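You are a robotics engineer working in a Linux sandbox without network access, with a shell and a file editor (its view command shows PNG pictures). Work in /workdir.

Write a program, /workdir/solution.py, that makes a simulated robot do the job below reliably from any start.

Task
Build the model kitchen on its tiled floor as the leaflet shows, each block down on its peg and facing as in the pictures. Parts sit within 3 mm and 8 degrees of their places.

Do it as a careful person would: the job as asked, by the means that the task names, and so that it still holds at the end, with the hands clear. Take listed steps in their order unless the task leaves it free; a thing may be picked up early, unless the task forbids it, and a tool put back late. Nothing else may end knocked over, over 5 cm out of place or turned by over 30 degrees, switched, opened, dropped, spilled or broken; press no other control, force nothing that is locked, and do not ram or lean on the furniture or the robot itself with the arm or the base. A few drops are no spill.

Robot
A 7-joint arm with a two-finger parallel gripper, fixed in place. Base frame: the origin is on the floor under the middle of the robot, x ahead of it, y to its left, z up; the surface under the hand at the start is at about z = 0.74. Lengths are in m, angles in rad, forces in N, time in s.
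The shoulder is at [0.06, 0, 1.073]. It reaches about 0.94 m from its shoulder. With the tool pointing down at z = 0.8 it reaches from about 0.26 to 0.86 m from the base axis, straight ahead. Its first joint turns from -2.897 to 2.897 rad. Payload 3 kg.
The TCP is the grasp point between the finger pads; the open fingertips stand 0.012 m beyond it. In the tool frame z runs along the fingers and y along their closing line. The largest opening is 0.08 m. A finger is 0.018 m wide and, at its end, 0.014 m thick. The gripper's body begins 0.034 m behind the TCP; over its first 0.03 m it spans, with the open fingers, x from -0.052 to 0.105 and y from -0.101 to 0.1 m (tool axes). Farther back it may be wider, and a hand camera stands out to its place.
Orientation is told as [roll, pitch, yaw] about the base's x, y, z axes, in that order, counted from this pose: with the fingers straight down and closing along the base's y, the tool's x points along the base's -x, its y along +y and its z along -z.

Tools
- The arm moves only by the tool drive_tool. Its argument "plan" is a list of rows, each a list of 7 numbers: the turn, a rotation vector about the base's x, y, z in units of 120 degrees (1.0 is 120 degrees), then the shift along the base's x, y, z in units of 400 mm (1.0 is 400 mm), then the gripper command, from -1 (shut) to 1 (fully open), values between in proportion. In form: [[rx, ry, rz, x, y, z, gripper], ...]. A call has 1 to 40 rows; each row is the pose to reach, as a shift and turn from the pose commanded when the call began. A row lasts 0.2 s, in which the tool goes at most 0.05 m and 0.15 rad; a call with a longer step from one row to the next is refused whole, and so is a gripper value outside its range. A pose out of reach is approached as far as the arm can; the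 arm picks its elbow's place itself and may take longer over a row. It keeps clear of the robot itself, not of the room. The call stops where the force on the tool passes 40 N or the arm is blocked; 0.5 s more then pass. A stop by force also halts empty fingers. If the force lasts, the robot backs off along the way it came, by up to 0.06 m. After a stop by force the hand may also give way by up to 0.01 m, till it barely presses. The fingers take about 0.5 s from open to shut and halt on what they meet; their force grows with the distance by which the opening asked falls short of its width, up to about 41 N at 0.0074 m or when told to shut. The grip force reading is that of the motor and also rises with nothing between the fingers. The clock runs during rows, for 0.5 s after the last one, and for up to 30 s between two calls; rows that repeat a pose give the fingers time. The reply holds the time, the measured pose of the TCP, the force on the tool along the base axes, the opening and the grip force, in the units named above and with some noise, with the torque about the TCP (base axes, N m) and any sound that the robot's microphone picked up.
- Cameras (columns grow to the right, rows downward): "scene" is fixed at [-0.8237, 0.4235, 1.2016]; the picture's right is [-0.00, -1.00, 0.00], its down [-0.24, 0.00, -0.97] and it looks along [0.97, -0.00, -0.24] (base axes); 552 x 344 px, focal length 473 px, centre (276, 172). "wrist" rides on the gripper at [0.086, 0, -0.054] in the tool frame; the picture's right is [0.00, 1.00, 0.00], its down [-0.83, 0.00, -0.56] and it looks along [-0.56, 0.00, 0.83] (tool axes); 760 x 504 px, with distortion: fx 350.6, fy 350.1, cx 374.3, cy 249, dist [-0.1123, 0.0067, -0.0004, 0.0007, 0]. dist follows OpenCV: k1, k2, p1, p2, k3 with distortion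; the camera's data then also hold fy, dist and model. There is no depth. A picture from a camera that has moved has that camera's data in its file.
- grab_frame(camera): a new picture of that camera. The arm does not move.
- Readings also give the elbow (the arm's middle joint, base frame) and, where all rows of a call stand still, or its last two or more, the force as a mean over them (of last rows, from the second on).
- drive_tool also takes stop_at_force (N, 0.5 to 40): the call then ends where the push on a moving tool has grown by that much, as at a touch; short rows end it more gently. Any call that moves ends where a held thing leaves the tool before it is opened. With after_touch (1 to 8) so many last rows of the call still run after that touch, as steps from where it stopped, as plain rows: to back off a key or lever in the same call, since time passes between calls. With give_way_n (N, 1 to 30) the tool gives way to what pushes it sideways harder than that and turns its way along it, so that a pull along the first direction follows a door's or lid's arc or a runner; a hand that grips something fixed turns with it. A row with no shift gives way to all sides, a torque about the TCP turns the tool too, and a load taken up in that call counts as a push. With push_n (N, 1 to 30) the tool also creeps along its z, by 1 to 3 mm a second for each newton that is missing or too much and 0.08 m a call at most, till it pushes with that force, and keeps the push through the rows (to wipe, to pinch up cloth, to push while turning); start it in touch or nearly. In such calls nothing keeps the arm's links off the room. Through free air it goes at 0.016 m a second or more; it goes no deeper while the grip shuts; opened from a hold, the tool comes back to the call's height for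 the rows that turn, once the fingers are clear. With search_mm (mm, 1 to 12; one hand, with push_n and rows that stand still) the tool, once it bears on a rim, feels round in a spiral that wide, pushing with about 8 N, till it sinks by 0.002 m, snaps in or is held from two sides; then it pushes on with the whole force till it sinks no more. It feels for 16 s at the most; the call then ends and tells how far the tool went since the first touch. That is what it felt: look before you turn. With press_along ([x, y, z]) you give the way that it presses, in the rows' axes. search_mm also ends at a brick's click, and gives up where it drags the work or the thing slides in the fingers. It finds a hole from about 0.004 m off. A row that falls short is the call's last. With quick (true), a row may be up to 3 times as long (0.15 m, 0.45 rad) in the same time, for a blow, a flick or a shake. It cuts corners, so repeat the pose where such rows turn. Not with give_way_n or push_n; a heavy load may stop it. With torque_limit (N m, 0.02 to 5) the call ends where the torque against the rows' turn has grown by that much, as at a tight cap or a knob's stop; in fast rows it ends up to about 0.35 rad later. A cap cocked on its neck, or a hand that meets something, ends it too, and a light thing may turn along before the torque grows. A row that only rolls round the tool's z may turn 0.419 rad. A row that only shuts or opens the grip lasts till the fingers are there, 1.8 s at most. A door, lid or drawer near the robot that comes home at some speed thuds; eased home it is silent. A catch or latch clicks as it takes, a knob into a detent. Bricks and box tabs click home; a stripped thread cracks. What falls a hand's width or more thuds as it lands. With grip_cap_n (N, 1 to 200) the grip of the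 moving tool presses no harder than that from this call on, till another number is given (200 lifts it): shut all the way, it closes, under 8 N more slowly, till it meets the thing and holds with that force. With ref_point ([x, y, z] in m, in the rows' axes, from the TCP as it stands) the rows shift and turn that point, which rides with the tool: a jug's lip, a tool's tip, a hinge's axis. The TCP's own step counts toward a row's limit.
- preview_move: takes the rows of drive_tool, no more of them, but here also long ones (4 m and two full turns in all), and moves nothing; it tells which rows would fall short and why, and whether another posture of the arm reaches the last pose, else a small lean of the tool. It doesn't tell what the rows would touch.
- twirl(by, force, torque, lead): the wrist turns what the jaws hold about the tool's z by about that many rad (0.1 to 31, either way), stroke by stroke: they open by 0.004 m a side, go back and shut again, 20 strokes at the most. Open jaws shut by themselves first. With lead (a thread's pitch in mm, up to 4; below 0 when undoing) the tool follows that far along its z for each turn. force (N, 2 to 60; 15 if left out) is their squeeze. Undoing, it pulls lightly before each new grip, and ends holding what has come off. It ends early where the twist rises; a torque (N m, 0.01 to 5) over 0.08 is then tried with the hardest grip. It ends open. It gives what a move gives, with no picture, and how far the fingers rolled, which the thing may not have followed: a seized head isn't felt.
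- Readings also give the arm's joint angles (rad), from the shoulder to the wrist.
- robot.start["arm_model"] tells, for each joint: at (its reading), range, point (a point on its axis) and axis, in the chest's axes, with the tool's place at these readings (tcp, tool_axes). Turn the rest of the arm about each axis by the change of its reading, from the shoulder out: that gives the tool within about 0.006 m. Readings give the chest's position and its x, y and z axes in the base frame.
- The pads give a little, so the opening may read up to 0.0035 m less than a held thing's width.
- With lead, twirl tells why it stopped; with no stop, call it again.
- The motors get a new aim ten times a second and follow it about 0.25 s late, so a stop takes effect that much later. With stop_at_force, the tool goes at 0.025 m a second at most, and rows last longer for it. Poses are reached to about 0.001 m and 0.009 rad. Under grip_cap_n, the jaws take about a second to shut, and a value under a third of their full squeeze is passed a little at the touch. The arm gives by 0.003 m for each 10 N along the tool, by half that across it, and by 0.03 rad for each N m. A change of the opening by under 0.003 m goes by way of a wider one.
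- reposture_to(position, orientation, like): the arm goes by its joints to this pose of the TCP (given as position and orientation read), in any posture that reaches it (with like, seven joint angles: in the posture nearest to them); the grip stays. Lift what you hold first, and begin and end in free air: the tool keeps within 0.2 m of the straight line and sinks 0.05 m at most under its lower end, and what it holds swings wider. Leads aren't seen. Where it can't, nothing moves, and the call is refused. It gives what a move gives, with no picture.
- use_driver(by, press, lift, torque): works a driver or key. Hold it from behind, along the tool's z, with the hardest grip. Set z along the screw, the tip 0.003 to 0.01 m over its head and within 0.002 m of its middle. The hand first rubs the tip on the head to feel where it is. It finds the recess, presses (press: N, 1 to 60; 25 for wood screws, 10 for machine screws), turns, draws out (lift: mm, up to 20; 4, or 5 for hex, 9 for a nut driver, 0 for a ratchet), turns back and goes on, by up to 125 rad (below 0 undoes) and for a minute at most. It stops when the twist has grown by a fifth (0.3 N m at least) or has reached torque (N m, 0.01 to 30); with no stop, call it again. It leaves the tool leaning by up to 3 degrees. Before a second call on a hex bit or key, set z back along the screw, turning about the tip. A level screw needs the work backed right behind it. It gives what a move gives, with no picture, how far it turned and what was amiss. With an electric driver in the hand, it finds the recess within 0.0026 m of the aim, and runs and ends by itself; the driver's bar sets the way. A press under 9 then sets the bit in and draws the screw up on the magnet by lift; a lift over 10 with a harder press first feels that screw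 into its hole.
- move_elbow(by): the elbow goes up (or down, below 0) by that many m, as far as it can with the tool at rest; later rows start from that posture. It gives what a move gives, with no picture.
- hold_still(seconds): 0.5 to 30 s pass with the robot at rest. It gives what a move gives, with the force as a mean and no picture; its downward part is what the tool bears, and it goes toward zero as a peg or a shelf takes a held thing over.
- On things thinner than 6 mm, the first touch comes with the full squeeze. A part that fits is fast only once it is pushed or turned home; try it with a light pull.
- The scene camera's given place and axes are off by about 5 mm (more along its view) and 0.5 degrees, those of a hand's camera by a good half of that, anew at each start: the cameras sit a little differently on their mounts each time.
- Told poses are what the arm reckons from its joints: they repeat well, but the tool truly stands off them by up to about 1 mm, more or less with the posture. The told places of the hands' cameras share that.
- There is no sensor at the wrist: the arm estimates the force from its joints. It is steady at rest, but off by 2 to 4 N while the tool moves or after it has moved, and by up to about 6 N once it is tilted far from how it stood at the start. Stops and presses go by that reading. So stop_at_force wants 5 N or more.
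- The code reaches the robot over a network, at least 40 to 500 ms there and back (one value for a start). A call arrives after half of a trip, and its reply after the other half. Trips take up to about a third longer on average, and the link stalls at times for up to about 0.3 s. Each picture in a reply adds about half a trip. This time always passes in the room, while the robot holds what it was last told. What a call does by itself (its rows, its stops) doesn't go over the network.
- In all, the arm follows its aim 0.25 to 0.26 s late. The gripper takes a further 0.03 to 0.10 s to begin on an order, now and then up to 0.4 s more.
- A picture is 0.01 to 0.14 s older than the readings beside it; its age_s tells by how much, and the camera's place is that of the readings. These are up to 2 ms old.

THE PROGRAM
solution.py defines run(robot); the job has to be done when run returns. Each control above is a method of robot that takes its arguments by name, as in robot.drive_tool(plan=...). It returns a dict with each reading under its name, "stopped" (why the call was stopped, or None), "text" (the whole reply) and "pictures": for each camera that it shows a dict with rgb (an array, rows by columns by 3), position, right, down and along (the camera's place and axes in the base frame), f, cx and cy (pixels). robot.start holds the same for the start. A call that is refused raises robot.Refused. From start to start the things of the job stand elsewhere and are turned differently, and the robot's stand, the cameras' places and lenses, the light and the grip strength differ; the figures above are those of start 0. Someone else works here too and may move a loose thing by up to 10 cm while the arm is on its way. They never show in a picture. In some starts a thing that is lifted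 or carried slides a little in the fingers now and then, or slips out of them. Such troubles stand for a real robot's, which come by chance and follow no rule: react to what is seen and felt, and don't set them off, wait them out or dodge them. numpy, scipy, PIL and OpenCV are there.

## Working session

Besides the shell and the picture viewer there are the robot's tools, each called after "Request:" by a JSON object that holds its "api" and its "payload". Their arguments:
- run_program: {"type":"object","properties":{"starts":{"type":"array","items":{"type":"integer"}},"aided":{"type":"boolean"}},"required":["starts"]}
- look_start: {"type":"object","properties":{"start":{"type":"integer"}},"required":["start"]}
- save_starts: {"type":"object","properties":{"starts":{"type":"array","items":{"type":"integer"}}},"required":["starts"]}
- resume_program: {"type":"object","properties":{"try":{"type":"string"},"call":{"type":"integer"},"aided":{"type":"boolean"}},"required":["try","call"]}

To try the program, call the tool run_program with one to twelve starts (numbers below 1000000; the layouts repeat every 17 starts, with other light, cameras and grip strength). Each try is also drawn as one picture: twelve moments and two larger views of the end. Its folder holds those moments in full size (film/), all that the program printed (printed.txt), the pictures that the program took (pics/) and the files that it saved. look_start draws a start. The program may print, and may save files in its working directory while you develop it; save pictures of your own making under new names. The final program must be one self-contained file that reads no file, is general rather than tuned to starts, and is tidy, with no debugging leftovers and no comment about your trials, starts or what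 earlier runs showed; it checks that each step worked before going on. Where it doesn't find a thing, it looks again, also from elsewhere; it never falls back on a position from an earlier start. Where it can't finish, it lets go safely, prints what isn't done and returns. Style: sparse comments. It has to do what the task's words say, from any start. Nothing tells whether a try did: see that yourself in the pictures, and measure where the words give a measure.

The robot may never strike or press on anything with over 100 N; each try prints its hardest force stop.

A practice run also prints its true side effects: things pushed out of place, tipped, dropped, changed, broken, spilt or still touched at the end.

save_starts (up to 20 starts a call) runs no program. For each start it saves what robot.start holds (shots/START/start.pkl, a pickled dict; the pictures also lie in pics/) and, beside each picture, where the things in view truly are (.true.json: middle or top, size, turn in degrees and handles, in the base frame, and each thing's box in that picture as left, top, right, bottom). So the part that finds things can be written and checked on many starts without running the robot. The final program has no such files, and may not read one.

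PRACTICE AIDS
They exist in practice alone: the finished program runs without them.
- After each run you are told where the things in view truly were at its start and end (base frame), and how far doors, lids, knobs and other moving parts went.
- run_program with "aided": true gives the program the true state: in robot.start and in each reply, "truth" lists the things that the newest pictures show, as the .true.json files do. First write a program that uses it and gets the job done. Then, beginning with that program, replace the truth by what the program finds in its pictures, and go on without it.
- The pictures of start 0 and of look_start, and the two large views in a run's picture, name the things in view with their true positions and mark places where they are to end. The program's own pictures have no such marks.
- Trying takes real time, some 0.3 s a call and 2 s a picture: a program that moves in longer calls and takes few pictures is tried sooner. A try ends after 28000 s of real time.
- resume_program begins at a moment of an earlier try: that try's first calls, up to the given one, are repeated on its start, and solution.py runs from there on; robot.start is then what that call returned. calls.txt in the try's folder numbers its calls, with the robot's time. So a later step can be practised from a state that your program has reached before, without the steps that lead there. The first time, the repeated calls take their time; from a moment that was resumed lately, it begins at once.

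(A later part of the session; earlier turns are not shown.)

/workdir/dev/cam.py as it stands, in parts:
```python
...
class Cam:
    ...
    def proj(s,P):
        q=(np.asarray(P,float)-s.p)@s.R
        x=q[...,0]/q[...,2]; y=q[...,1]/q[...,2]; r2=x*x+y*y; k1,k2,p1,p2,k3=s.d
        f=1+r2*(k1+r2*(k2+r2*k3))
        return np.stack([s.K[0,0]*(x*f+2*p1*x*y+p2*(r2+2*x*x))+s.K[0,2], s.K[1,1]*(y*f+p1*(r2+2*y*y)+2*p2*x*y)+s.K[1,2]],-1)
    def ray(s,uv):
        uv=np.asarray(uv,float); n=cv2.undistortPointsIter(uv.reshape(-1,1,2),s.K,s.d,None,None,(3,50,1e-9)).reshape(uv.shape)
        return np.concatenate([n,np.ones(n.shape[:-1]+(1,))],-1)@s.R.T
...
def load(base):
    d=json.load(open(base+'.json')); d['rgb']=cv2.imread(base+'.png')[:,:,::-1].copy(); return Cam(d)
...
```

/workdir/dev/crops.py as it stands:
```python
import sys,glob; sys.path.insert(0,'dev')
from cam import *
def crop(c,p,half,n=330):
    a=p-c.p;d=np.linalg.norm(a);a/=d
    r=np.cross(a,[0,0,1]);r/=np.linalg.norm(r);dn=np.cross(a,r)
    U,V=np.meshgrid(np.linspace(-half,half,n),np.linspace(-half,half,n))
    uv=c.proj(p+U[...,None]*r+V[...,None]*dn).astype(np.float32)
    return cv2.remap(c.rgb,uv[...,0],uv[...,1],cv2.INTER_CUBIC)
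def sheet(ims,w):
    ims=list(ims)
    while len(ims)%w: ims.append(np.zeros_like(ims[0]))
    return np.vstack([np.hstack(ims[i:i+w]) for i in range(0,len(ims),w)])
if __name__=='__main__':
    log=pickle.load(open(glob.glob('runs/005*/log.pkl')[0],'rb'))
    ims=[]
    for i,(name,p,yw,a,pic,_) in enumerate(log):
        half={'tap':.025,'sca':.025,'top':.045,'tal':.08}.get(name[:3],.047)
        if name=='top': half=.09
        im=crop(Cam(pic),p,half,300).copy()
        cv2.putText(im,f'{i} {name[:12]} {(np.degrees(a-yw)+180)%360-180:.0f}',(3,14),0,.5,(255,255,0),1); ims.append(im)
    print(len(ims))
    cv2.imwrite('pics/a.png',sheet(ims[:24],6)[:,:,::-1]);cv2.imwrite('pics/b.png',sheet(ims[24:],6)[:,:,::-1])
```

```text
chest position: [0.0002, -0.0001, 1.073]
chest axes: [[1.0, 0.0, 0.0], [0.0, 1.0, 0.0], [0.0, 0.0, 1.0]]
[ 0.65655844 -0.03712193  1.09      ] t: 31.3
position: [0.603, -0.0356, 1.0185]
orientation: [-0.026, 0.215, 0.773]
contact_force: [0.3, -0.7, 0.3]
ft_torque: [0.04, 0.11, -0.12]
width: 0.0799
grip_force: 0.0
joint angles: [0.12, 0.117, -0.14, 2.042, -0.171, 1.122, -0.71]
elbow: [0.178, 0.003, 1.377]
joints allow a turn about the tool's z of: [2.793, -2.967]
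chest position: [0.0002, -0.0001, 1.073]
chest axes: [[1.0, 0.0, 0.0], [0.0, 1.0, 0.0], [0.0, 0.0, 1.0]]
[0.55049242 0.06894408 1.09      ] t: 33.0
position: [0.4969, 0.0705, 1.0183]
orientation: [-0.028, 0.213, 0.773]
contact_force: [-0.8, -0.8, 0.0]
ft_torque: [0.09, -0.05, -0.18]
width: 0.0799
grip_force: 0.1
joint angles: [0.232, -0.159, -0.021, 2.367, -0.157, 1.107, -0.483]
elbow: [0.0909, 0.0058, 1.3981]
joints allow a turn about the tool's z of: [2.618, -3.142]
chest position: [0.0002, -0.0001, 1.073]
chest axes: [[1.0, 0.0001, 0.0], [-0.0001, 1.0, 0.0], [0.0, 0.0, 1.0]]
[0.44442641 0.1750101  1.09      ] t: 34.6
position: [0.3906, 0.1766, 1.0179]
orientation: [-0.026, 0.213, 0.773]
contact_force: [0.5, -2.1, 0.3]
ft_torque: [0.22, 0.02, -0.18]
width: 0.0799
grip_force: 0.0
joint angles: [0.429, -0.346, 0.093, 2.546, -0.054, 1.138, -0.234]
elbow: [0.03, -0.005, 1.398]
joints allow a turn about the tool's z of: [2.443, -4.189]
chest position: [0.0002, -0.0001, 1.073]
chest axes: [[1.0, 0.0001, 0.0], [-0.0001, 1.0, 0.0], [0.0, 0.0, 1.0]]

start 5: the program ran to its end; ended at 36 s after 30 calls; force stops 0; side effects: none; picture: runs/006_start5/film.png
truly, at the start (base frame, m): model floor middle [0.402, 0.373, 0.76], turned -45.0 degrees; wide drawer block middle [0.186, 0.663, 0.779], turned 134.0 degrees; hob worktop block middle [0.088, 0.641, 0.758], turned -148.0 degrees; splashback block middle [0.349, 0.74, 0.76], turned -32.0 degrees; cooker hood block middle [0.317, 0.554, 0.775], turned -10.0 degrees; low drawer block middle [0.084, 0.548, 0.769], turned 43.0 degrees; double oven block middle [0.168, 0.523, 0.788], turned -32.0 degrees; top cupboard block middle [0.028, 0.59, 0.772], turned 146.0 degrees; tall larder block middle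 [0.788, 0.315, 0.813], turned -29.0 degrees; low drawer block middle [0.114, 0.758, 0.765], turned 69.0 degrees; coffee machine block middle [0.222, 0.806, 0.788], turned 79.0 degrees; top cupboard block middle [0.415, 0.686, 0.768], turned -143.0 degrees; tall larder block middle [0.763, 0.19, 0.823], turned -22.0 degrees; tall fridge block middle [0.612, 0.027, 0.823], turned 87.0 degrees; island unit block middle [0.597, 0.204, 0.778], turned 120.0 degrees; island unit block middle [0.755, 0.373, 0.768], turned -142.0 degrees
truly, at the end (base frame, m): model floor middle [0.402, 0.373, 0.76], turned -45.0 degrees; wide drawer block middle [0.186, 0.663, 0.779], turned 134.0 degrees; hob worktop block middle [0.088, 0.641, 0.758], turned -148.0 degrees; splashback block middle [0.349, 0.74, 0.76], turned -32.0 degrees; cooker hood block middle [0.317, 0.554, 0.775], turned -10.0 degrees; low drawer block middle [0.084, 0.548, 0.769], turned 43.0 degrees; double oven block middle [0.168, 0.523, 0.788], turned -32.0 degrees; top cupboard block middle [0.028, 0.59, 0.772], turned 146.0 degrees; tall larder block middle [0.788, 0.315, 0.813], turned -29.0 degrees; low drawer block middle [0.114, 0.758, 0.765], turned 69.0 degrees; coffee machine block middle [0.222, 0.806, 0.788], turned 79.0 degrees; top cupboard block middle [0.415, 0.686, 0.768], turned -143.0 degrees; tall larder block middle [0.763, 0.19, 0.823], turned -22.0 degrees; tall fridge block middle [0.612, 0.027, 0.823], turned 87.0 degrees; island unit block middle [0.597, 0.204, 0.778], turned 120.0 degrees; island unit block middle [0.755, 0.373, 0.768], turned -142.0 degrees
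ints allow a turn about the tool's z of: [2.094, -4.363]
chest position: [0.0001, -0.0002, 1.0729]
chest axes: [[1.0, 0.0, 0.0], [0.0, 1.0, 0.0], [0.0, 0.0, 1.0]]
[0.67070058 0.33057359 1.09      ] t: 26.7
position: [0.6022, 0.3171, 1.0033]
orientation: [-0.03, 0.46, 0.773]
contact_force: [1.0, 0.2, 0.4]
ft_torque: [-0.03, 0.24, -0.17]
width: 0.0801
grip_force: 0.1
joint angles: [0.476, 0.614, 0.131, 1.318, -0.183, 1.665, -0.155]
elbow: [0.2761, 0.124, 1.2841]
joints allow a turn about the tool's z of: [2.443, -3.665]
chest position: [0.0, -0.0001, 1.0729]
chest axes: [[1.0, -0.0001, 0.0], [0.0001, 1.0, -0.0001], [0.0, 0.0001, 1.0]]
[0.78841762 0.20036782 1.09      ] t: 29.0
position: [0.7224, 0.1883, 1.0053]
orientation: [-0.045, 0.44, 0.762]
contact_force: [2.0, 0.1, 0.8]
ft_torque: [0.08, 0.17, -0.1]
width: 0.0801
grip_force: 0.1
joint angles: [0.321, 0.834, 0.045, 0.946, -0.248, 1.749, -0.41]
elbow: [0.3331, 0.0951, 1.224]
joints allow a turn about the tool's z of: [2.618, -3.316]
chest position: [0.0, -0.0002, 1.0729]
chest axes: [[1.0, 0.0, 0.0], [0.0, 1.0, 0.0], [0.0, 0.0, 1.0]]
[ 0.65655844 -0.03712193  1.09      ] t: 31.7
position: [0.6032, -0.0348, 1.0174]
orientation: [-0.032, 0.213, 0.77]
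contact_force: [0.1, 0.1, 0.0]
ft_torque: [-0.05, 0.2, -0.02]
width: 0.0801
grip_force: 0.0
joint angles: [0.021, 0.115, -0.035, 2.047, -0.187, 1.117, -0.693]
elbow: [0.1779, -0.0002, 1.377]
joints allow a turn about the tool's z of: [2.793, -2.967]
chest position: [0.0, -0.0002, 1.0729]
chest axes: [[1.0, 0.0, 0.0], [0.0, 1.0, 0.0], [0.0, 0.0, 1.0]]
[0.55049242 0.06894408 1.09      ] t: 34.1
position: [0.4971, 0.0702, 1.0175]
orientation: [-0.032, 0.213, 0.77]
contact_force: [0.1, -0.9, 1.2]
ft_torque: [0.2, 0.04, -0.09]
width: 0.0801
grip_force: 0.1
joint angles: [0.133, -0.159, 0.077, 2.368, -0.143, 1.1, -0.49]
elbow: [0.0901, 0.0099, 1.3979]
joints allow a turn about the tool's z of: [2.618, -3.142]
chest position: [0.0, -0.0002, 1.0729]
chest axes: [[1.0, 0.0, 0.0], [0.0, 1.0, 0.0], [0.0, 0.0, 1.0]]
[0.44442641 0.1750101  1.09      ] t: 35.6
position: [0.3908, 0.176, 1.0179]
orientation: [-0.035, 0.211, 0.77]
contact_force: [0.6, -0.1, 1.1]
ft_torque: [0.24, 0.01, -0.05]
width: 0.0801
grip_force: 0.1
joint angles: [0.284, -0.356, 0.236, 2.552, -0.01, 1.133, -0.271]
elbow: [0.021, 0.0091, 1.3971]
joints allow a turn about the tool's z of: [3.316, -3.491]
chest position: [0.0, -0.0002, 1.0729]
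chest axes: [[1.0, 0.0, 0.0], [0.0, 1.0, 0.0], [0.0, 0.0, 1.0]]

start 6: the program ran to its end; ended at 35 s after 30 calls; force stops 0; side effects: none; picture: runs/006_start6/film.png
truly, at the start (base frame, m): model floor middle [0.42, 0.324, 0.76], turned 135.0 degrees; wide drawer block middle [0.131, 0.655, 0.779], turned -32.0 degrees; hob worktop block middle [0.088, 0.513, 0.758], turned -104.0 degrees; splashback block middle [0.448, 0.54, 0.77], turned -29.0 degrees; cooker hood block middle [0.265, 0.53, 0.775], turned 38.0 degrees; low drawer block middle [0.384, 0.59, 0.769], turned -80.0 degrees; double oven block middle [0.238, 0.446, 0.788], turned 177.0 degrees; top cupboard block middle [0.177, 0.485, 0.772], turned -96.0 degrees; tall larder block middle [0.637, 0.346, 0.823], turned 93.0 degrees; low drawer block middle [0.262, 0.779, 0.769], turned 160.0 degrees; coffee machine block middle [0.318, 0.735, 0.788], turned -44.0 degrees; top cupboard block middle [0.424, 0.659, 0.768], turned 51.0 degrees; tall larder block middle [0.618, 0.199, 0.823], turned 177.0 degrees; tall fridge block middle [0.797, 0.317, 0.813], turned -88.0 degrees; island unit block middle [0.65, 0.029, 0.778], turned -87.0 degrees; island unit block middle [0.843, 0.211, 0.778], turned -63.0 degrees
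truly, at the end (base frame, m): model floor middle [0.42, 0.324, 0.76], turned 135.0 degrees; wide drawer block middle [0.131, 0.655, 0.779], turned -32.0 degrees; hob worktop block middle [0.088, 0.513, 0.758], turned -104.0 degrees; splashback block middle [0.448, 0.54, 0.77], turned -29.0 degrees; cooker hood block middle [0.265, 0.53, 0.775], turned 38.0 degrees; low drawer block middle [0.384, 0.59, 0.769], turned -80.0 degrees; double oven block middle [0.238, 0.446, 0.788], turned 177.0 degrees; top cupboard block middle [0.177, 0.485, 0.772], turned -96.0 degrees; tall larder block middle [0.637, 0.346, 0.823], turned 93.0 degrees; low drawer block middle [0.262, 0.779, 0.769], turned 160.0 degrees; coffee machine block middle [0.318, 0.735, 0.788], turned -44.0 degrees; top cupboard block middle [0.424, 0.659, 0.768], turned 51.0 degrees; tall larder block middle [0.618, 0.199, 0.823], turned 177.0 degrees; tall fridge block middle [0.797, 0.317, 0.813], turned -88.0 degrees; island unit block middle [0.65, 0.029, 0.778], turned -87.0 degrees; island unit block middle [0.843, 0.211, 0.778], turned -63.0 degrees
out the tool's z of: [2.094, -3.84]
chest position: [0.0002, 0.0001, 1.073]
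chest axes: [[1.0, 0.0, 0.0], [0.0, 1.0, 0.0], [0.0, 0.0, 1.0]]
[0.68870058 0.28157359 1.09      ] t: 27.7
position: [0.6305, 0.2632, 1.0052]
orientation: [0.005, 0.433, 0.787]
contact_force: [-2.2, 1.2, -1.2]
ft_torque: [-0.25, -0.11, 0.13]
width: 0.08
grip_force: 0.2
joint angles: [0.55, 0.585, -0.103, 1.363, -0.077, 1.609, -0.321]
elbow: [0.2711, 0.119, 1.2912]
joints allow a turn about the tool's z of: [2.793, -3.491]
chest position: [0.0, 0.0001, 1.073]
chest axes: [[1.0, 0.0, 0.0], [0.0, 1.0, 0.0], [0.0, 0.0, 1.0]]
[0.79651843 0.14968404 1.09      ] t: 29.2
position: [0.7429, 0.1331, 1.0084]
orientation: [-0.032, 0.384, 0.773]
contact_force: [0.3, 0.4, -1.2]
ft_torque: [0.07, -0.16, -0.19]
width: 0.08
grip_force: 0.1
joint angles: [0.351, 0.794, -0.161, 1.019, -0.11, 1.648, -0.55]
elbow: [0.3299, 0.085, 1.236]
joints allow a turn about the tool's z of: [2.793, -3.316]
chest position: [0.0, 0.0002, 1.073]
chest axes: [[1.0, -0.0001, 0.0001], [0.0001, 1.0, -0.0001], [-0.0001, 0.0001, 1.0]]
[ 0.67455844 -0.08612193  1.09      ] t: 31.2
position: [0.6308, -0.09, 1.0193]
orientation: [0.002, 0.182, 0.784]
contact_force: [0.3, 0.9, -0.4]
ft_torque: [0.01, 0.13, -0.05]
width: 0.08
grip_force: 0.0
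joint angles: [0.12, 0.206, -0.25, 1.927, -0.101, 1.129, -0.864]
elbow: [0.2039, -0.003, 1.3663]
joints allow a turn about the tool's z of: [2.967, -2.793]
chest position: [0.0001, 0.0, 1.073]
chest axes: [[1.0, -0.0002, 0.0], [0.0002, 1.0, 0.0], [0.0, 0.0, 1.0]]
[0.56849242 0.01994408 1.09      ] t: 33.4
position: [0.5257, 0.0167, 1.0193]
orientation: [0.002, 0.18, 0.785]
contact_force: [-0.7, -0.3, -1.3]
ft_torque: [-0.02, -0.08, 0.11]
width: 0.08
grip_force: 0.0
joint angles: [0.229, -0.106, -0.15, 2.307, -0.148, 1.084, -0.625]
elbow: [0.109, -0.001, 1.396]
joints allow a turn about the tool's z of: [2.618, -2.967]
chest position: [0.0, 0.0001, 1.073]
chest axes: [[1.0, 0.0, 0.0001], [0.0, 1.0, 0.0], [-0.0001, 0.0, 1.0]]
[0.46242641 0.1260101  1.09      ] t: 34.9
position: [0.4193, 0.1233, 1.0198]
orientation: [-0.001, 0.18, 0.784]
contact_force: [0.8, -0.3, 1.4]
ft_torque: [0.15, -0.08, -0.04]
width: 0.08
grip_force: 0.1
joint angles: [0.394, -0.354, -0.031, 2.555, -0.096, 1.105, -0.368]
elbow: [0.031, -0.0148, 1.3982]
joints allow a turn about the tool's z of: [2.618, -4.014]
chest position: [0.0001, 0.0002, 1.073]
chest axes: [[1.0, 0.0, 0.0], [0.0, 1.0, -0.0001], [0.0, 0.0001, 1.0]]

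start 7: the program ran to its end; ended at 42 s after 30 calls; force stops 0; side effects: none; picture: runs/006_start7/film.png
truly, at the start (base frame, m): model floor middle [0.472, 0.303, 0.76], turned -45.0 degrees; wide drawer block middle [0.298, 0.415, 0.779], turned -145.0 degrees; hob worktop block middle [0.115, 0.511, 0.758], turned -174.0 degrees; splashback block middle [0.215, 0.696, 0.768], turned -77.0 degrees; cooker hood block middle [0.295, 0.531, 0.775], turned 170.0 degrees; low drawer block middle [0.491, 0.526, 0.769], turned 122.0 degrees; double oven block middle [0.441, 0.703, 0.76], turned 165.0 degrees; top cupboard block middle [0.315, 0.728, 0.772], turned -96.0 degrees; tall larder block middle [0.668, 0.011, 0.823], turned 75.0 degrees; low drawer block middle [0.272, 0.777, 0.759], turned -144.0 degrees; coffee machine block middle [0.378, 0.513, 0.788], turned -45.0 degrees; top cupboard block middle [0.194, 0.45, 0.772], turned -116.0 degrees; tall larder block middle [0.824, 0.04, 0.823], turned 158.0 degrees; tall fridge block middle [0.808, 0.129, 0.823], turned 141.0 degrees; island unit block middle [0.732, -0.05, 0.778], turned -60.0 degrees; island unit block middle [0.841, 0.281, 0.768], turned -100.0 degrees
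truly, at the end (base frame, m): model floor middle [0.472, 0.303, 0.76], turned -45.0 degrees; wide drawer block middle [0.298, 0.415, 0.779], turned -145.0 degrees; hob worktop block middle [0.115, 0.511, 0.758], turned -174.0 degrees; splashback block middle [0.215, 0.696, 0.768], turned -77.0 degrees; cooker hood block middle [0.295, 0.531, 0.775], turned 170.0 degrees; low drawer block middle [0.491, 0.526, 0.769], turned 122.0 degrees; double oven block middle [0.441, 0.703, 0.76], turned 165.0 degrees; top cupboard block middle [0.315, 0.728, 0.772], turned -96.0 degrees; tall larder block middle [0.668, 0.011, 0.823], turned 75.0 degrees; low drawer block middle [0.272, 0.777, 0.759], turned -144.0 degrees; coffee machine block middle [0.378, 0.513, 0.788], turned -45.0 degrees; top cupboard block middle [0.194, 0.45, 0.772], turned -116.0 degrees; tall larder block middle [0.824, 0.04, 0.823], turned 158.0 degrees; tall fridge block middle [0.808, 0.129, 0.823], turned 141.0 degrees; island unit block middle [0.732, -0.05, 0.778], turned -60.0 degrees; island unit block middle [0.841, 0.281, 0.768], turned -100.0 degrees
f: [2.269, -4.189]
chest position: [0.0002, 0.0, 1.0729]
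chest axes: [[1.0, 0.0, -0.0001], [0.0, 1.0, 0.0], [0.0001, 0.0, 1.0]]
[0.74070058 0.26057359 1.09      ] t: 32.4
position: [0.6883, 0.2435, 1.0043]
orientation: [0.002, 0.442, 0.784]
contact_force: [0.3, 0.9, 2.4]
ft_torque: [-0.18, 0.02, 0.0]
width: 0.08
grip_force: 0.1
joint angles: [0.44, 0.791, -0.033, 1.018, -0.134, 1.745, -0.368]
elbow: [0.3169, 0.1179, 1.2369]
joints allow a turn about the tool's z of: [2.618, -3.491]
chest position: [0.0001, -0.0001, 1.0729]
chest axes: [[1.0, -0.0001, 0.0], [0.0001, 1.0, 0.0], [0.0, 0.0, 1.0]]
[0.7894877  0.11783505 1.09      ] t: 34.5
position: [0.7565, 0.1043, 1.0152]
orientation: [-0.124, 0.248, 0.724]
contact_force: [0.7, 1.1, 1.6]
ft_torque: [-0.16, -0.01, 0.16]
width: 0.08
grip_force: 0.0
joint angles: [0.276, 0.653, -0.093, 1.248, -0.178, 1.396, -0.499]
elbow: [0.31, 0.062, 1.274]
joints allow a turn about the tool's z of: [2.793, -3.316]
chest position: [0.0001, -0.0001, 1.0729]
chest axes: [[1.0, -0.0001, 0.0], [0.0001, 1.0, 0.0], [0.0, 0.0, 1.0]]
[ 0.72655844 -0.10712193  1.09      ] t: 36.8
position: [0.6887, -0.1081, 1.0187]
orientation: [0.003, 0.182, 0.782]
contact_force: [0.0, -0.3, 2.0]
ft_torque: [0.13, -0.12, 0.04]
width: 0.08
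grip_force: 0.0
joint angles: [0.028, 0.387, -0.185, 1.665, -0.079, 1.208, -0.899]
elbow: [0.2551, -0.0101, 1.335]
joints allow a turn about the tool's z of: [3.491, -2.793]
chest position: [0.0001, 0.0, 1.0729]
chest axes: [[1.0, 0.0, 0.0], [0.0, 1.0, -0.0001], [0.0, 0.0001, 1.0]]
[ 6.20492424e-01 -1.05591591e-03  1.09000000e+00] t: 39.1
position: [0.5823, -0.0018, 1.0188]
orientation: [-0.003, 0.187, 0.782]
contact_force: [2.3, 2.2, 0.3]
ft_torque: [-0.38, 0.1, 0.05]
width: 0.08
grip_force: 0.1
joint angles: [0.154, 0.054, -0.119, 2.117, -0.136, 1.11, -0.677]
elbow: [0.1589, 0.0059, 1.384]
joints allow a turn about the tool's z of: [2.618, -2.967]
chest position: [0.0, -0.0001, 1.0729]
chest axes: [[1.0, 0.0001, 0.0], [-0.0001, 1.0, 0.0], [0.0, 0.0, 1.0]]
[0.51442641 0.1050101  1.09      ] t: 41.2
position: [0.4765, 0.1037, 1.0182]
orientation: [-0.005, 0.187, 0.78]
contact_force: [2.2, 1.3, 0.5]
ft_torque: [-0.1, 0.02, -0.03]
width: 0.08
grip_force: 0.0
joint angles: [0.267, -0.199, 0.012, 2.41, -0.103, 1.096, -0.449]
elbow: [0.077, 0.0058, 1.3991]
joints allow a turn about the tool's z of: [2.618, -3.142]
chest position: [0.0001, 0.0, 1.0729]
chest axes: [[1.0, 0.0, 0.0], [0.0, 1.0, -0.0001], [0.0, 0.0001, 1.0]]

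start 8: the program ran to its end; ended at 40 s after 30 calls; force stops 0; side effects: none; picture: runs/006_start8/film.png
truly, at the start (base frame, m): model floor middle [0.402, 0.303, 0.76], turned -45.0 degrees; wide drawer block middle [0.088, 0.549, 0.779], turned 120.0 degrees; hob worktop block middle [0.223, 0.474, 0.758], turned -59.0 degrees; splashback block middle [0.07, 0.408, 0.747], turned 154.0 degrees; cooker hood block middle [0.101, 0.671, 0.771], turned 147.0 degrees; low drawer block middle [0.202, 0.297, 0.759], turned 45.0 degrees; double oven block middle [0.114, 0.744, 0.76], turned -25.0 degrees; top cupboard block middle [0.304, 0.755, 0.762], turned -73.0 degrees; tall larder block middle [0.583, 0.08, 0.823], turned -155.0 degrees; low drawer block middle [0.343, 0.545, 0.769], turned -106.0 degrees; coffee machine block middle [0.198, 0.775, 0.778], turned -108.0 degrees; top cupboard block middle [0.197, 0.388, 0.772], turned 144.0 degrees; tall larder block middle [0.675, 0.163, 0.823], turned -52.0 degrees; tall fridge block middle [0.663, -0.033, 0.823], turned 9.0 degrees; island unit block middle [0.775, 0.129, 0.778], turned -70.0 degrees; island unit block middle [0.697, 0.06, 0.778], turned 89.0 degrees
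truly, at the end (base frame, m): model floor middle [0.402, 0.303, 0.76], turned -45.0 degrees; wide drawer block middle [0.088, 0.549, 0.779], turned 120.0 degrees; hob worktop block middle [0.223, 0.474, 0.758], turned -59.0 degrees; splashback block middle [0.07, 0.408, 0.747], turned 154.0 degrees; cooker hood block middle [0.101, 0.671, 0.771], turned 147.0 degrees; low drawer block middle [0.202, 0.297, 0.759], turned 45.0 degrees; double oven block middle [0.114, 0.744, 0.76], turned -25.0 degrees; top cupboard block middle [0.304, 0.755, 0.762], turned -73.0 degrees; tall larder block middle [0.583, 0.08, 0.823], turned -155.0 degrees; low drawer block middle [0.343, 0.545, 0.769], turned -106.0 degrees; coffee machine block middle [0.198, 0.775, 0.778], turned -108.0 degrees; top cupboard block middle [0.197, 0.388, 0.772], turned 144.0 degrees; tall larder block middle [0.675, 0.163, 0.823], turned -52.0 degrees; tall fridge block middle [0.663, -0.033, 0.823], turned 9.0 degrees; island unit block middle [0.775, 0.129, 0.778], turned -70.0 degrees; island unit block middle [0.697, 0.06, 0.778], turned 89.0 degrees
57359 1.09      ] t: 31.2
position: [0.6386, 0.2557, 1.0033]
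orientation: [0.003, 0.466, 0.787]
contact_force: [-3.3, -0.9, 1.0]
ft_torque: [0.03, -0.35, 0.01]
width: 0.08
grip_force: 0.0
joint angles: [0.557, 0.628, -0.131, 1.299, -0.077, 1.66, -0.342]
elbow: [0.2801, 0.1239, 1.28]
joints allow a turn about the tool's z of: [2.618, -3.491]
chest position: [-0.0001, -0.0002, 1.0732]
chest axes: [[1.0, -0.0001, 0.0], [0.0001, 1.0, 0.0], [0.0, 0.0, 1.0]]
[0.7979798  0.13329437 1.09      ] t: 33.5
position: [0.7518, 0.1406, 1.0029]
orientation: [-0.002, 0.466, 0.786]
contact_force: [-0.9, -0.2, 0.7]
ft_torque: [0.11, -0.25, 0.23]
width: 0.08
grip_force: 0.1
joint angles: [0.323, 1.133, -0.175, 0.429, -0.096, 1.981, -0.59]
elbow: [0.3688, 0.088, 1.1329]
out of reach, approached as far as the arm can: row 5 (row 5: the arm is stretched; short by 0.019 m and 0.0 rad)
joints allow a turn about the tool's z of: [2.793, -3.142]
chest position: [-0.0001, -0.0002, 1.0732]
chest axes: [[1.0, -0.0001, 0.0], [0.0001, 1.0, 0.0], [0.0, 0.0, 1.0]]
[ 0.65655844 -0.10712193  1.09      ] t: 36.4
position: [0.6244, -0.0835, 1.0172]
orientation: [0.003, 0.21, 0.783]
contact_force: [1.1, 0.1, -0.4]
ft_torque: [0.01, 0.01, 0.09]
width: 0.08
grip_force: 0.1
joint angles: [0.237, 0.206, -0.358, 1.939, -0.099, 1.143, -0.855]
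elbow: [0.203, 0.0049, 1.3659]
joints allow a turn about the tool's z of: [2.967, -2.793]
chest position: [-0.0001, -0.0001, 1.0732]
chest axes: [[1.0, -0.0001, 0.0], [0.0001, 1.0, -0.0001], [0.0, 0.0001, 1.0]]
[ 5.50492424e-01 -1.05591591e-03  1.09000000e+00] t: 38.2
position: [0.5183, 0.0225, 1.0179]
orientation: [-0.002, 0.213, 0.782]
contact_force: [0.3, -1.3, 1.8]
ft_torque: [0.2, -0.14, -0.06]
width: 0.08
grip_force: 0.1
joint angles: [0.353, -0.115, -0.251, 2.314, -0.182, 1.11, -0.581]
elbow: [0.108, -0.0041, 1.3959]
joints allow a turn about the tool's z of: [2.618, -2.967]
chest position: [-0.0002, -0.0001, 1.0732]
chest axes: [[1.0, 0.0, 0.0001], [0.0, 1.0, -0.0001], [-0.0001, 0.0001, 1.0]]
[0.44442641 0.1050101  1.09      ] t: 40.0
position: [0.4126, 0.1276, 1.0181]
orientation: [-0.002, 0.211, 0.78]
contact_force: [-0.8, -0.8, -0.1]
ft_torque: [0.16, -0.16, 0.03]
width: 0.08
grip_force: 0.2
joint angles: [0.504, -0.349, -0.117, 2.55, -0.133, 1.14, -0.314]
elbow: [0.037, -0.0239, 1.3979]
joints allow a turn about the tool's z of: [3.491, -4.189]
chest position: [-0.0001, -0.0002, 1.0732]
chest axes: [[1.0, 0.0, 0.0], [0.0, 1.0, 0.0], [0.0, 0.0, 1.0]]
```

```bash
cd /workdir; ls -d runs/*; ls -l --time-style=full-iso runs/*/film.png | awk '{print $7,$9}'
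```

```text
runs/002_start1
runs/003_start0
runs/004_start12
runs/005_start12
runs/006_start0
runs/006_start1
runs/006_start2
runs/006_start3
runs/006_start4
runs/006_start5
runs/006_start6
runs/006_start7
runs/006_start8
00:00:00.000000000 runs/003_start0/film.png
00:00:00.000000000 runs/004_start12/film.png
00:00:00.000000000 runs/005_start12/film.png
00:00:00.000000000 runs/006_start0/film.png
00:00:00.000000000 runs/006_start1/film.png
00:00:00.000000000 runs/006_start2/film.png
00:00:00.000000000 runs/006_start3/film.png
00:00:00.000000000 runs/006_start4/film.png
00:00:00.000000000 runs/006_start5/film.png
00:00:00.000000000 runs/006_start6/film.png
00:00:00.000000000 runs/006_start7/film.png
00:00:00.000000000 runs/006_start8/film.png
```

```bash
cd /workdir
for s in 0 1 3 4; do echo "== $s"; grep -v -E "^(chest|ft_t|width|grip|elbow|contact|joints allow)" runs/006_start$s/printed.txt | head -12 | cut -c1-250; done
```

```text
== 0
[0.26430751 0.72443628 1.08      ] t: 24.7
position: [0.1988, 0.7057, 0.9964]
orientation: [0.009, 0.403, 0.791]
joint angles: [1.211, 1.082, 0.309, 0.553, -0.04, 1.859, 0.611]
out of reach, approached as far as the arm can: row 4 (row 4: the arm is stretched; short by 0.029 m and 0.035 rad)
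[0.39457359 0.60670058 1.08      ] t: 27.5
position: [0.3283, 0.5848, 0.9949]
orientation: [-0.003, 0.431, 0.787]
joint angles: [0.923, 0.66, 0.251, 1.285, -0.003, 1.62, 0.368]
[0.50771068 0.40871068 1.05      ] t: 30.9
position: [0.4802, 0.4257, 1.0411]
orientation: [0.0, -0.518, 0.784]
== 1
[0.32696842 0.69490758 1.08      ] t: 18.9
position: [0.2695, 0.6945, 0.9987]
orientation: [0.028, 0.362, 0.782]
joint angles: [1.246, 1.126, -0.093, 0.442, 0.264, 1.892, 0.459]
out of reach, approached as far as the arm can: row 4 (row 4: the arm is stretched; short by 0.025 m and 0.017 rad)
[0.46726953 0.6024001  1.08      ] t: 20.6
position: [0.4063, 0.5917, 0.9933]
orientation: [-0.019, 0.471, 0.762]
joint angles: [1.021, 0.969, -0.03, 0.73, 0.12, 1.906, 0.246]
[0.57693398 0.40246584 1.05      ] t: 22.9
position: [0.5541, 0.4295, 1.0391]
orientation: [-0.012, -0.48, 0.759]
== 3
[0.35957359 0.50070058 1.08      ] t: 25.5
position: [0.297, 0.6304, 0.9902]
orientation: [-0.004, 0.537, 0.782]
joint angles: [1.108, 1.33, 0.508, 0.103, -0.265, 2.217, 0.469]
out of reach, approached as far as the arm can: row 2 (row 2: joint 4 at its end (1 is at the shoulder); short by 0.046 m and 0.0 rad)
[0.47271068 0.30271068 1.05      ] t: 26.9
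position: [0.299, 0.63, 0.9912]
orientation: [-0.005, 0.537, 0.782]
joint angles: [1.098, 1.326, 0.606, 0.112, -0.358, 2.217, 0.475]
out of reach, approached as far as the arm can: row 1 (row 1: joint 4 at its end (1 is at the shoulder); short by 0.031 m and 0.14 rad)
[0.50099495 0.33099495 1.08      ] t: 28.7
position: [0.2977, 0.6293, 0.9874]
== 4
[0.22239116 0.7302251  1.08      ] t: 18.5
position: [0.1563, 0.727, 0.9991]
orientation: [0.033, 0.361, 0.799]
joint angles: [1.285, 1.129, 0.312, 0.464, -0.038, 1.84, 0.661]
out of reach, approached as far as the arm can: row 4 (row 4: the arm is stretched; short by 0.032 m and 0.017 rad)
[0.35957359 0.64170058 1.08      ] t: 20.2
position: [0.2908, 0.6279, 0.9945]
orientation: [-0.028, 0.459, 0.768]
joint angles: [1.025, 0.805, 0.246, 1.042, 0.0, 1.738, 0.461]
[0.47271068 0.44371068 1.05      ] t: 22.3
position: [0.4431, 0.468, 1.0391]
orientation: [-0.019, -0.488, 0.773]
```

```bash
cd /workdir
cat > dev/ba.py <<'EOF'
import sys,glob; sys.path.insert(0,'dev')
from cam import *
from scipy.spatial.transform import Rotation as Rot
from scipy.optimize import least_squares
import copy
def corrected(c,x):
    d=copy.copy(c); d.R=c.R@Rot.from_rotvec(x[:3]).as_matrix(); d.p=c.p+c.R@x[3:6]
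    if len(x)>6:
        d.K=c.K.copy(); d.K[0,0]*=1+x[6]; d.K[1,1]*=1+x[7]; d.d=c.d+np.array([x[8],x[9],0,0,0])
    return d
def matches(C):
    sift=cv2.SIFT_create(contrastThreshold=.02,enable_precise_upscale=True)
    Fs=[sift.detectAndCompute(cv2.cvtColor(c.rgb,cv2.COLOR_RGB2GRAY),None) for c in C]
    M=[]
    for i in range(len(C)):
        for j in range(i):
            if np.linalg.norm(C[i].p-C[j].p)>.4 or np.linalg.norm(C[i].p-C[j].p)<.03: continue
            m=[a for a,b in cv2.BFMatcher().knnMatch(Fs[i][1],Fs[j][1],k=2) if a.distance<.7*b.distance]
            if len(m)<8: continue
            a=np.array([Fs[i][0][k.queryIdx].pt for k in m]);b=np.array([Fs[j][0][k.trainIdx].pt for k in m])
            e=epi(C[i],C[j],a,b); ok=(abs(e)<8)&(np.linalg.norm(a-b,axis=1)>10)
            if ok.sum()>=6: M.append((i,j,a[ok][:80],b[ok][:80]))
    return M
def epi(c,d,a,b):
    r=c.ray(a);s=d.ray(b);r/=np.linalg.norm(r,axis=1)[:,None];s/=np.linalg.norm(s,axis=1)[:,None]
    t=d.p-c.p;t/=np.linalg.norm(t);n=np.cross(t,r);m=np.cross(t,s)
    return 350*(n*s).sum(1)/np.sqrt((n*n).sum(1)+(m*m).sum(1))
def solve(C,M,n=6):
    def f(x):
        D=[corrected(c,x) for c in C]
        return np.concatenate([epi(D[i],D[j],a,b) for i,j,a,b in M])
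    r=least_squares(f,np.zeros(n),loss='cauchy',f_scale=.4,x_scale=.003)
    return r.x,np.median(abs(r.fun)),np.median(abs(f(np.zeros(n)))),len(r.fun)
if __name__=='__main__':
    np.set_printoptions(precision=4,suppress=True,linewidth=150)
    C=[load(f[:-4]) for f in sorted(glob.glob('runs/004*/pics/*wrist.png'))+sorted(glob.glob('runs/005*/pics/*wrist.png'))[1:]]
    M=matches(C); x=solve(C,M); print(x); print(solve(C,M,10)); np.save('dev/x12.npy',x[0])
    for s in (0,1,4):
        C=[load(f[:-4]) for f in sorted(glob.glob(f'runs/006_start{s}/pics/*wrist.png'))]
        M=matches(C); print(s,solve(C,M)); print(solve(C,M,10))
EOF
time python3 dev/ba.py; cat runs/006_start0/pics/00[24]_wrist.json; python3 -c "
import json
for i in range(17):
    d=json.load(open(f'shots/{i}/pics/000_wrist.json'));print(i,d['f'],d['fy'],d['cx'],d['cy'],d['dist'][:2],end=' | ')"
```

```text
(array([-0.0053, -0.0013,  0.0037,  0.001 , -0.0031, -0.0033]), np.float64(0.6343880570117346), np.float64(1.306822306987196), 15703)
(array([-0.0049, -0.0014,  0.0039,  0.001 , -0.003 , -0.0026, -0.0046, -0.0036,  0.0017, -0.0004]), np.float64(0.6297800486452234), np.float64(1.306822306987196), 15703)
0 (array([ 0.0024,  0.0036,  0.    , -0.0012,  0.0006,  0.0051]), np.float64(0.18186277056528682), np.float64(0.5592692733714235), 3859)
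(array([ 0.0023,  0.0037,  0.    , -0.0012,  0.0005,  0.005 ,  0.0003,  0.0003,  0.0003, -0.0002]), np.float64(0.18345642482459937), np.float64(0.5592692733714235), 3859)
1 (array([-0.0024, -0.0035, -0.0026,  0.0017, -0.002 ,  0.0023]), np.float64(0.23944284882076758), np.float64(0.4904255427820409), 3199)
(array([-0.0026, -0.0034, -0.0026,  0.0017, -0.0018,  0.0025, -0.0003,  0.0002, -0.0009,  0.0003]), np.float64(0.23037130576978257), np.float64(0.4904255427820409), 3199)
4 (array([-0.0003, -0.0022,  0.0044, -0.0002,  0.0022,  0.004 ]), np.float64(0.2854405788172467), np.float64(0.8417713725765523), 3566)
(array([-0.0004, -0.0023,  0.0044, -0.0001,  0.0024,  0.0046, -0.0025, -0.0014, -0.    ,  0.0001]), np.float64(0.27729051475969513), np.float64(0.8417713725765523), 3566)
{"position": [0.542, 0.2309, 1.0203], "right": [-0.7059, -0.7083, 0.0008], "down": [-0.6133, 0.6117, 0.4998], "along": [-0.3545, 0.3523, -0.8662], "f": 350.6, "cx": 374.3, "cy": 249.0, "fy": 350.1, "dist": [-0.1123, 0.0067, -0.0004, 0.0007, 0], "model": "radial", "age_s": 0.037}0 350.6 350.1 374.3 249.0 [-0.1123, 0.0067] | 1 350.6 350.1 374.3 249.0 [-0.1123, 0.0067] | 2 350.6 350.1 374.3 249.0 [-0.1123, 0.0067] | 3 350.6 350.1 374.3 249.0 [-0.1123, 0.0067] | 4 350.6 350.1 374.3 249.0 [-0.1123, 0.0067] | 5 350.6 350.1 374.3 249.0 [-0.1123, 0.0067] | 6 350.6 350.1 374.3 249.0 [-0.1123, 0.0067] | 7 350.6 350.1 374.3 249.0 [-0.1123, 0.0067] | 8 350.6 350.1 374.3 249.0 [-0.1123, 0.0067] | 9 350.6 350.1 374.3 249.0 [-0.1123, 0.0067] | 10 350.6 350.1 374.3 249.0 [-0.1123, 0.0067] | 11 350.6 350.1 374.3 249.0 [-0.1123, 0.0067] | 12 350.6 350.1 374.3 249.0 [-0.1123, 0.0067] | 13 350.6 350.1 374.3 249.0 [-0.1123, 0.0067] | 14 350.6 350.1 374.3 249.0 [-0.1123, 0.0067] | 15 350.6 350.1 374.3 249.0 [-0.1123, 0.0067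] | 16 350.6 350.1 374.3 249.0 [-0.1123, 0.0067] | 
real	1m27.928s
user	2m18.052s
sys	0m1.459s
```

```bash
cd /workdir; cat > /tmp/t.py <<'EOF'
import sys; sys.path.insert(0,'dev')
from ba import *
np.set_printoptions(precision=4,suppress=True,linewidth=150)
for r in ('004','005'):
    C=[load(f[:-4]) for f in sorted(glob.glob(f'runs/{r}*/pics/*wrist.png'))]
    M=matches(C); x=solve(C,M); print(x); np.save(f'dev/x{r}.npy',x[0])
    D=[corrected(c,x[0]) for c in C]
    e=[(i,j,np.median(epi(D[i],D[j],a,b)),np.median(abs(epi(D[i],D[j],a,b)-np.median(epi(D[i],D[j],a,b))))) for i,j,a,b in M if len(a)>25]
    print(' '.join(f'{i}-{j}:{m:.1f}/{s:.1f}' for i,j,m,s in e[::max(1,len(e)//25)]))
EOF
time OMP_NUM_THREADS=1 OPENBLAS_NUM_THREADS=1 python3 /tmp/t.py
```

```text
(array([-0.0037, -0.0011,  0.004 ,  0.0016, -0.0035, -0.0038]), np.float64(0.33620732203882814), np.float64(1.068277320766549), 7217)
1-0:-0.1/0.2 3-1:0.0/0.5 4-3:-0.3/0.2 5-3:0.2/0.2 6-2:-0.1/0.2 7-0:0.0/0.3 7-4:-0.5/0.3 8-4:-0.2/0.2 9-0:-0.4/0.5 9-5:-0.6/0.2 10-2:-0.1/0.2 10-7:-0.6/0.1 11-2:-0.0/0.3 11-6:-0.1/0.3 12-5:0.2/0.3 12-10:-0.3/0.2 13-12:-0.3/0.2 14-6:-0.0/0.4 14-13:0.0/0.4 16-5:-0.0/0.2 17-15:0.1/0.3 19-17:0.2/0.2 20-6:0.2/0.2 20-11:0.1/0.2 21-0:-0.3/0.3 22-1:0.1/0.4 22-20:-0.0/0.1 24-20:-0.2/0.2 25-24:-0.1/0.1
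(array([-0.0021,  0.0006, -0.0001,  0.0008, -0.0077,  0.0025]), np.float64(0.6052335715730367), np.float64(1.5127486474672471), 3787)
14-0:-2.2/0.2 14-1:1.1/0.2 15-13:-0.2/0.2 16-2:-0.0/0.7 16-6:-0.8/0.4 18-4:-0.3/0.2 19-1:0.5/0.1 19-13:-0.4/0.2 19-14:0.3/0.2 22-1:-0.2/0.2 23-10:0.0/0.5 23-17:0.5/0.3 24-4:0.2/0.4 25-13:0.2/0.1 25-19:-0.5/0.2 29-0:1.5/0.3 29-14:-2.4/0.7 29-26:0.1/0.3 32-0:0.2/0.6 32-26:-0.5/0.3 32-29:-0.5/0.1 32-30:-0.6/0.5 34-30:-0.2/0.2 36-0:-1.0/0.3 36-29:-0.2/0.2 36-32:-0.3/0.1 37-33:-0.1/0.6 39-36:1.1/0.1 41-33:-0.5/0.3 42-13:-0.1/0.3 42-15:0.1/0.2 43-0:-0.7/0.5 43-1:1.2/0.2 43-13:0.2/0.3 43-14:0.3/0.2 43-15:-0.7/0.2 43-19:0.5/0.3 43-25:0.4/0.1 43-29:-0.6/0.2 43-32:-0.0/0.2 43-36:-0.8/0.2 43-42:0.6/0.2 44-29:0.2/0.2 44-32:-0.5/0.4 44-43:-0.6/0.4
real	0m33.913s
user	0m55.486s
sys	0m1.183s
```

```bash
cd /workdir
cat > /tmp/t.py <<'EOF'
import sys; sys.path.insert(0,'dev')
from ba import *
from crops import sheet
up = np.array([0, 0.494, 0.869]); o = np.array([0, 0.255, 0.747])
ims=[]
for s in (0,1,2,4,5,6,7,8):
    f=json.load(open(f'shots/{s}/pics/000_scene.true.json'))['things'][0]
    F=Rot.from_rotvec([0,0,np.radians(f['yaw'] if f['yaw']<90 else f['yaw']-180)]).as_matrix(); o0=np.array(f['centre'])*[1,1,0]
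    c=load(sorted(glob.glob(f'runs/006_start{s}/pics/*wrist.png'))[9][:-4])
    U,V=np.meshgrid(np.arange(-.215,.215,.00048),np.arange(.19,-.005,-.00048))
    uv=c.proj(o0+(o+V[...,None]*up+U[...,None]*np.array([1,0,0]))@F.T).astype(np.float32)
    im=cv2.remap(c.rgb,uv[...,0],uv[...,1],cv2.INTER_CUBIC); cv2.putText(im,str(s),(0,30),0,1,(255,0,0),2); ims.append(im)
cv2.imwrite('pics/a.png',sheet(ims,2)[:,:,::-1])
EOF
python3 /tmp/t.py
```

```text
(no output)
```

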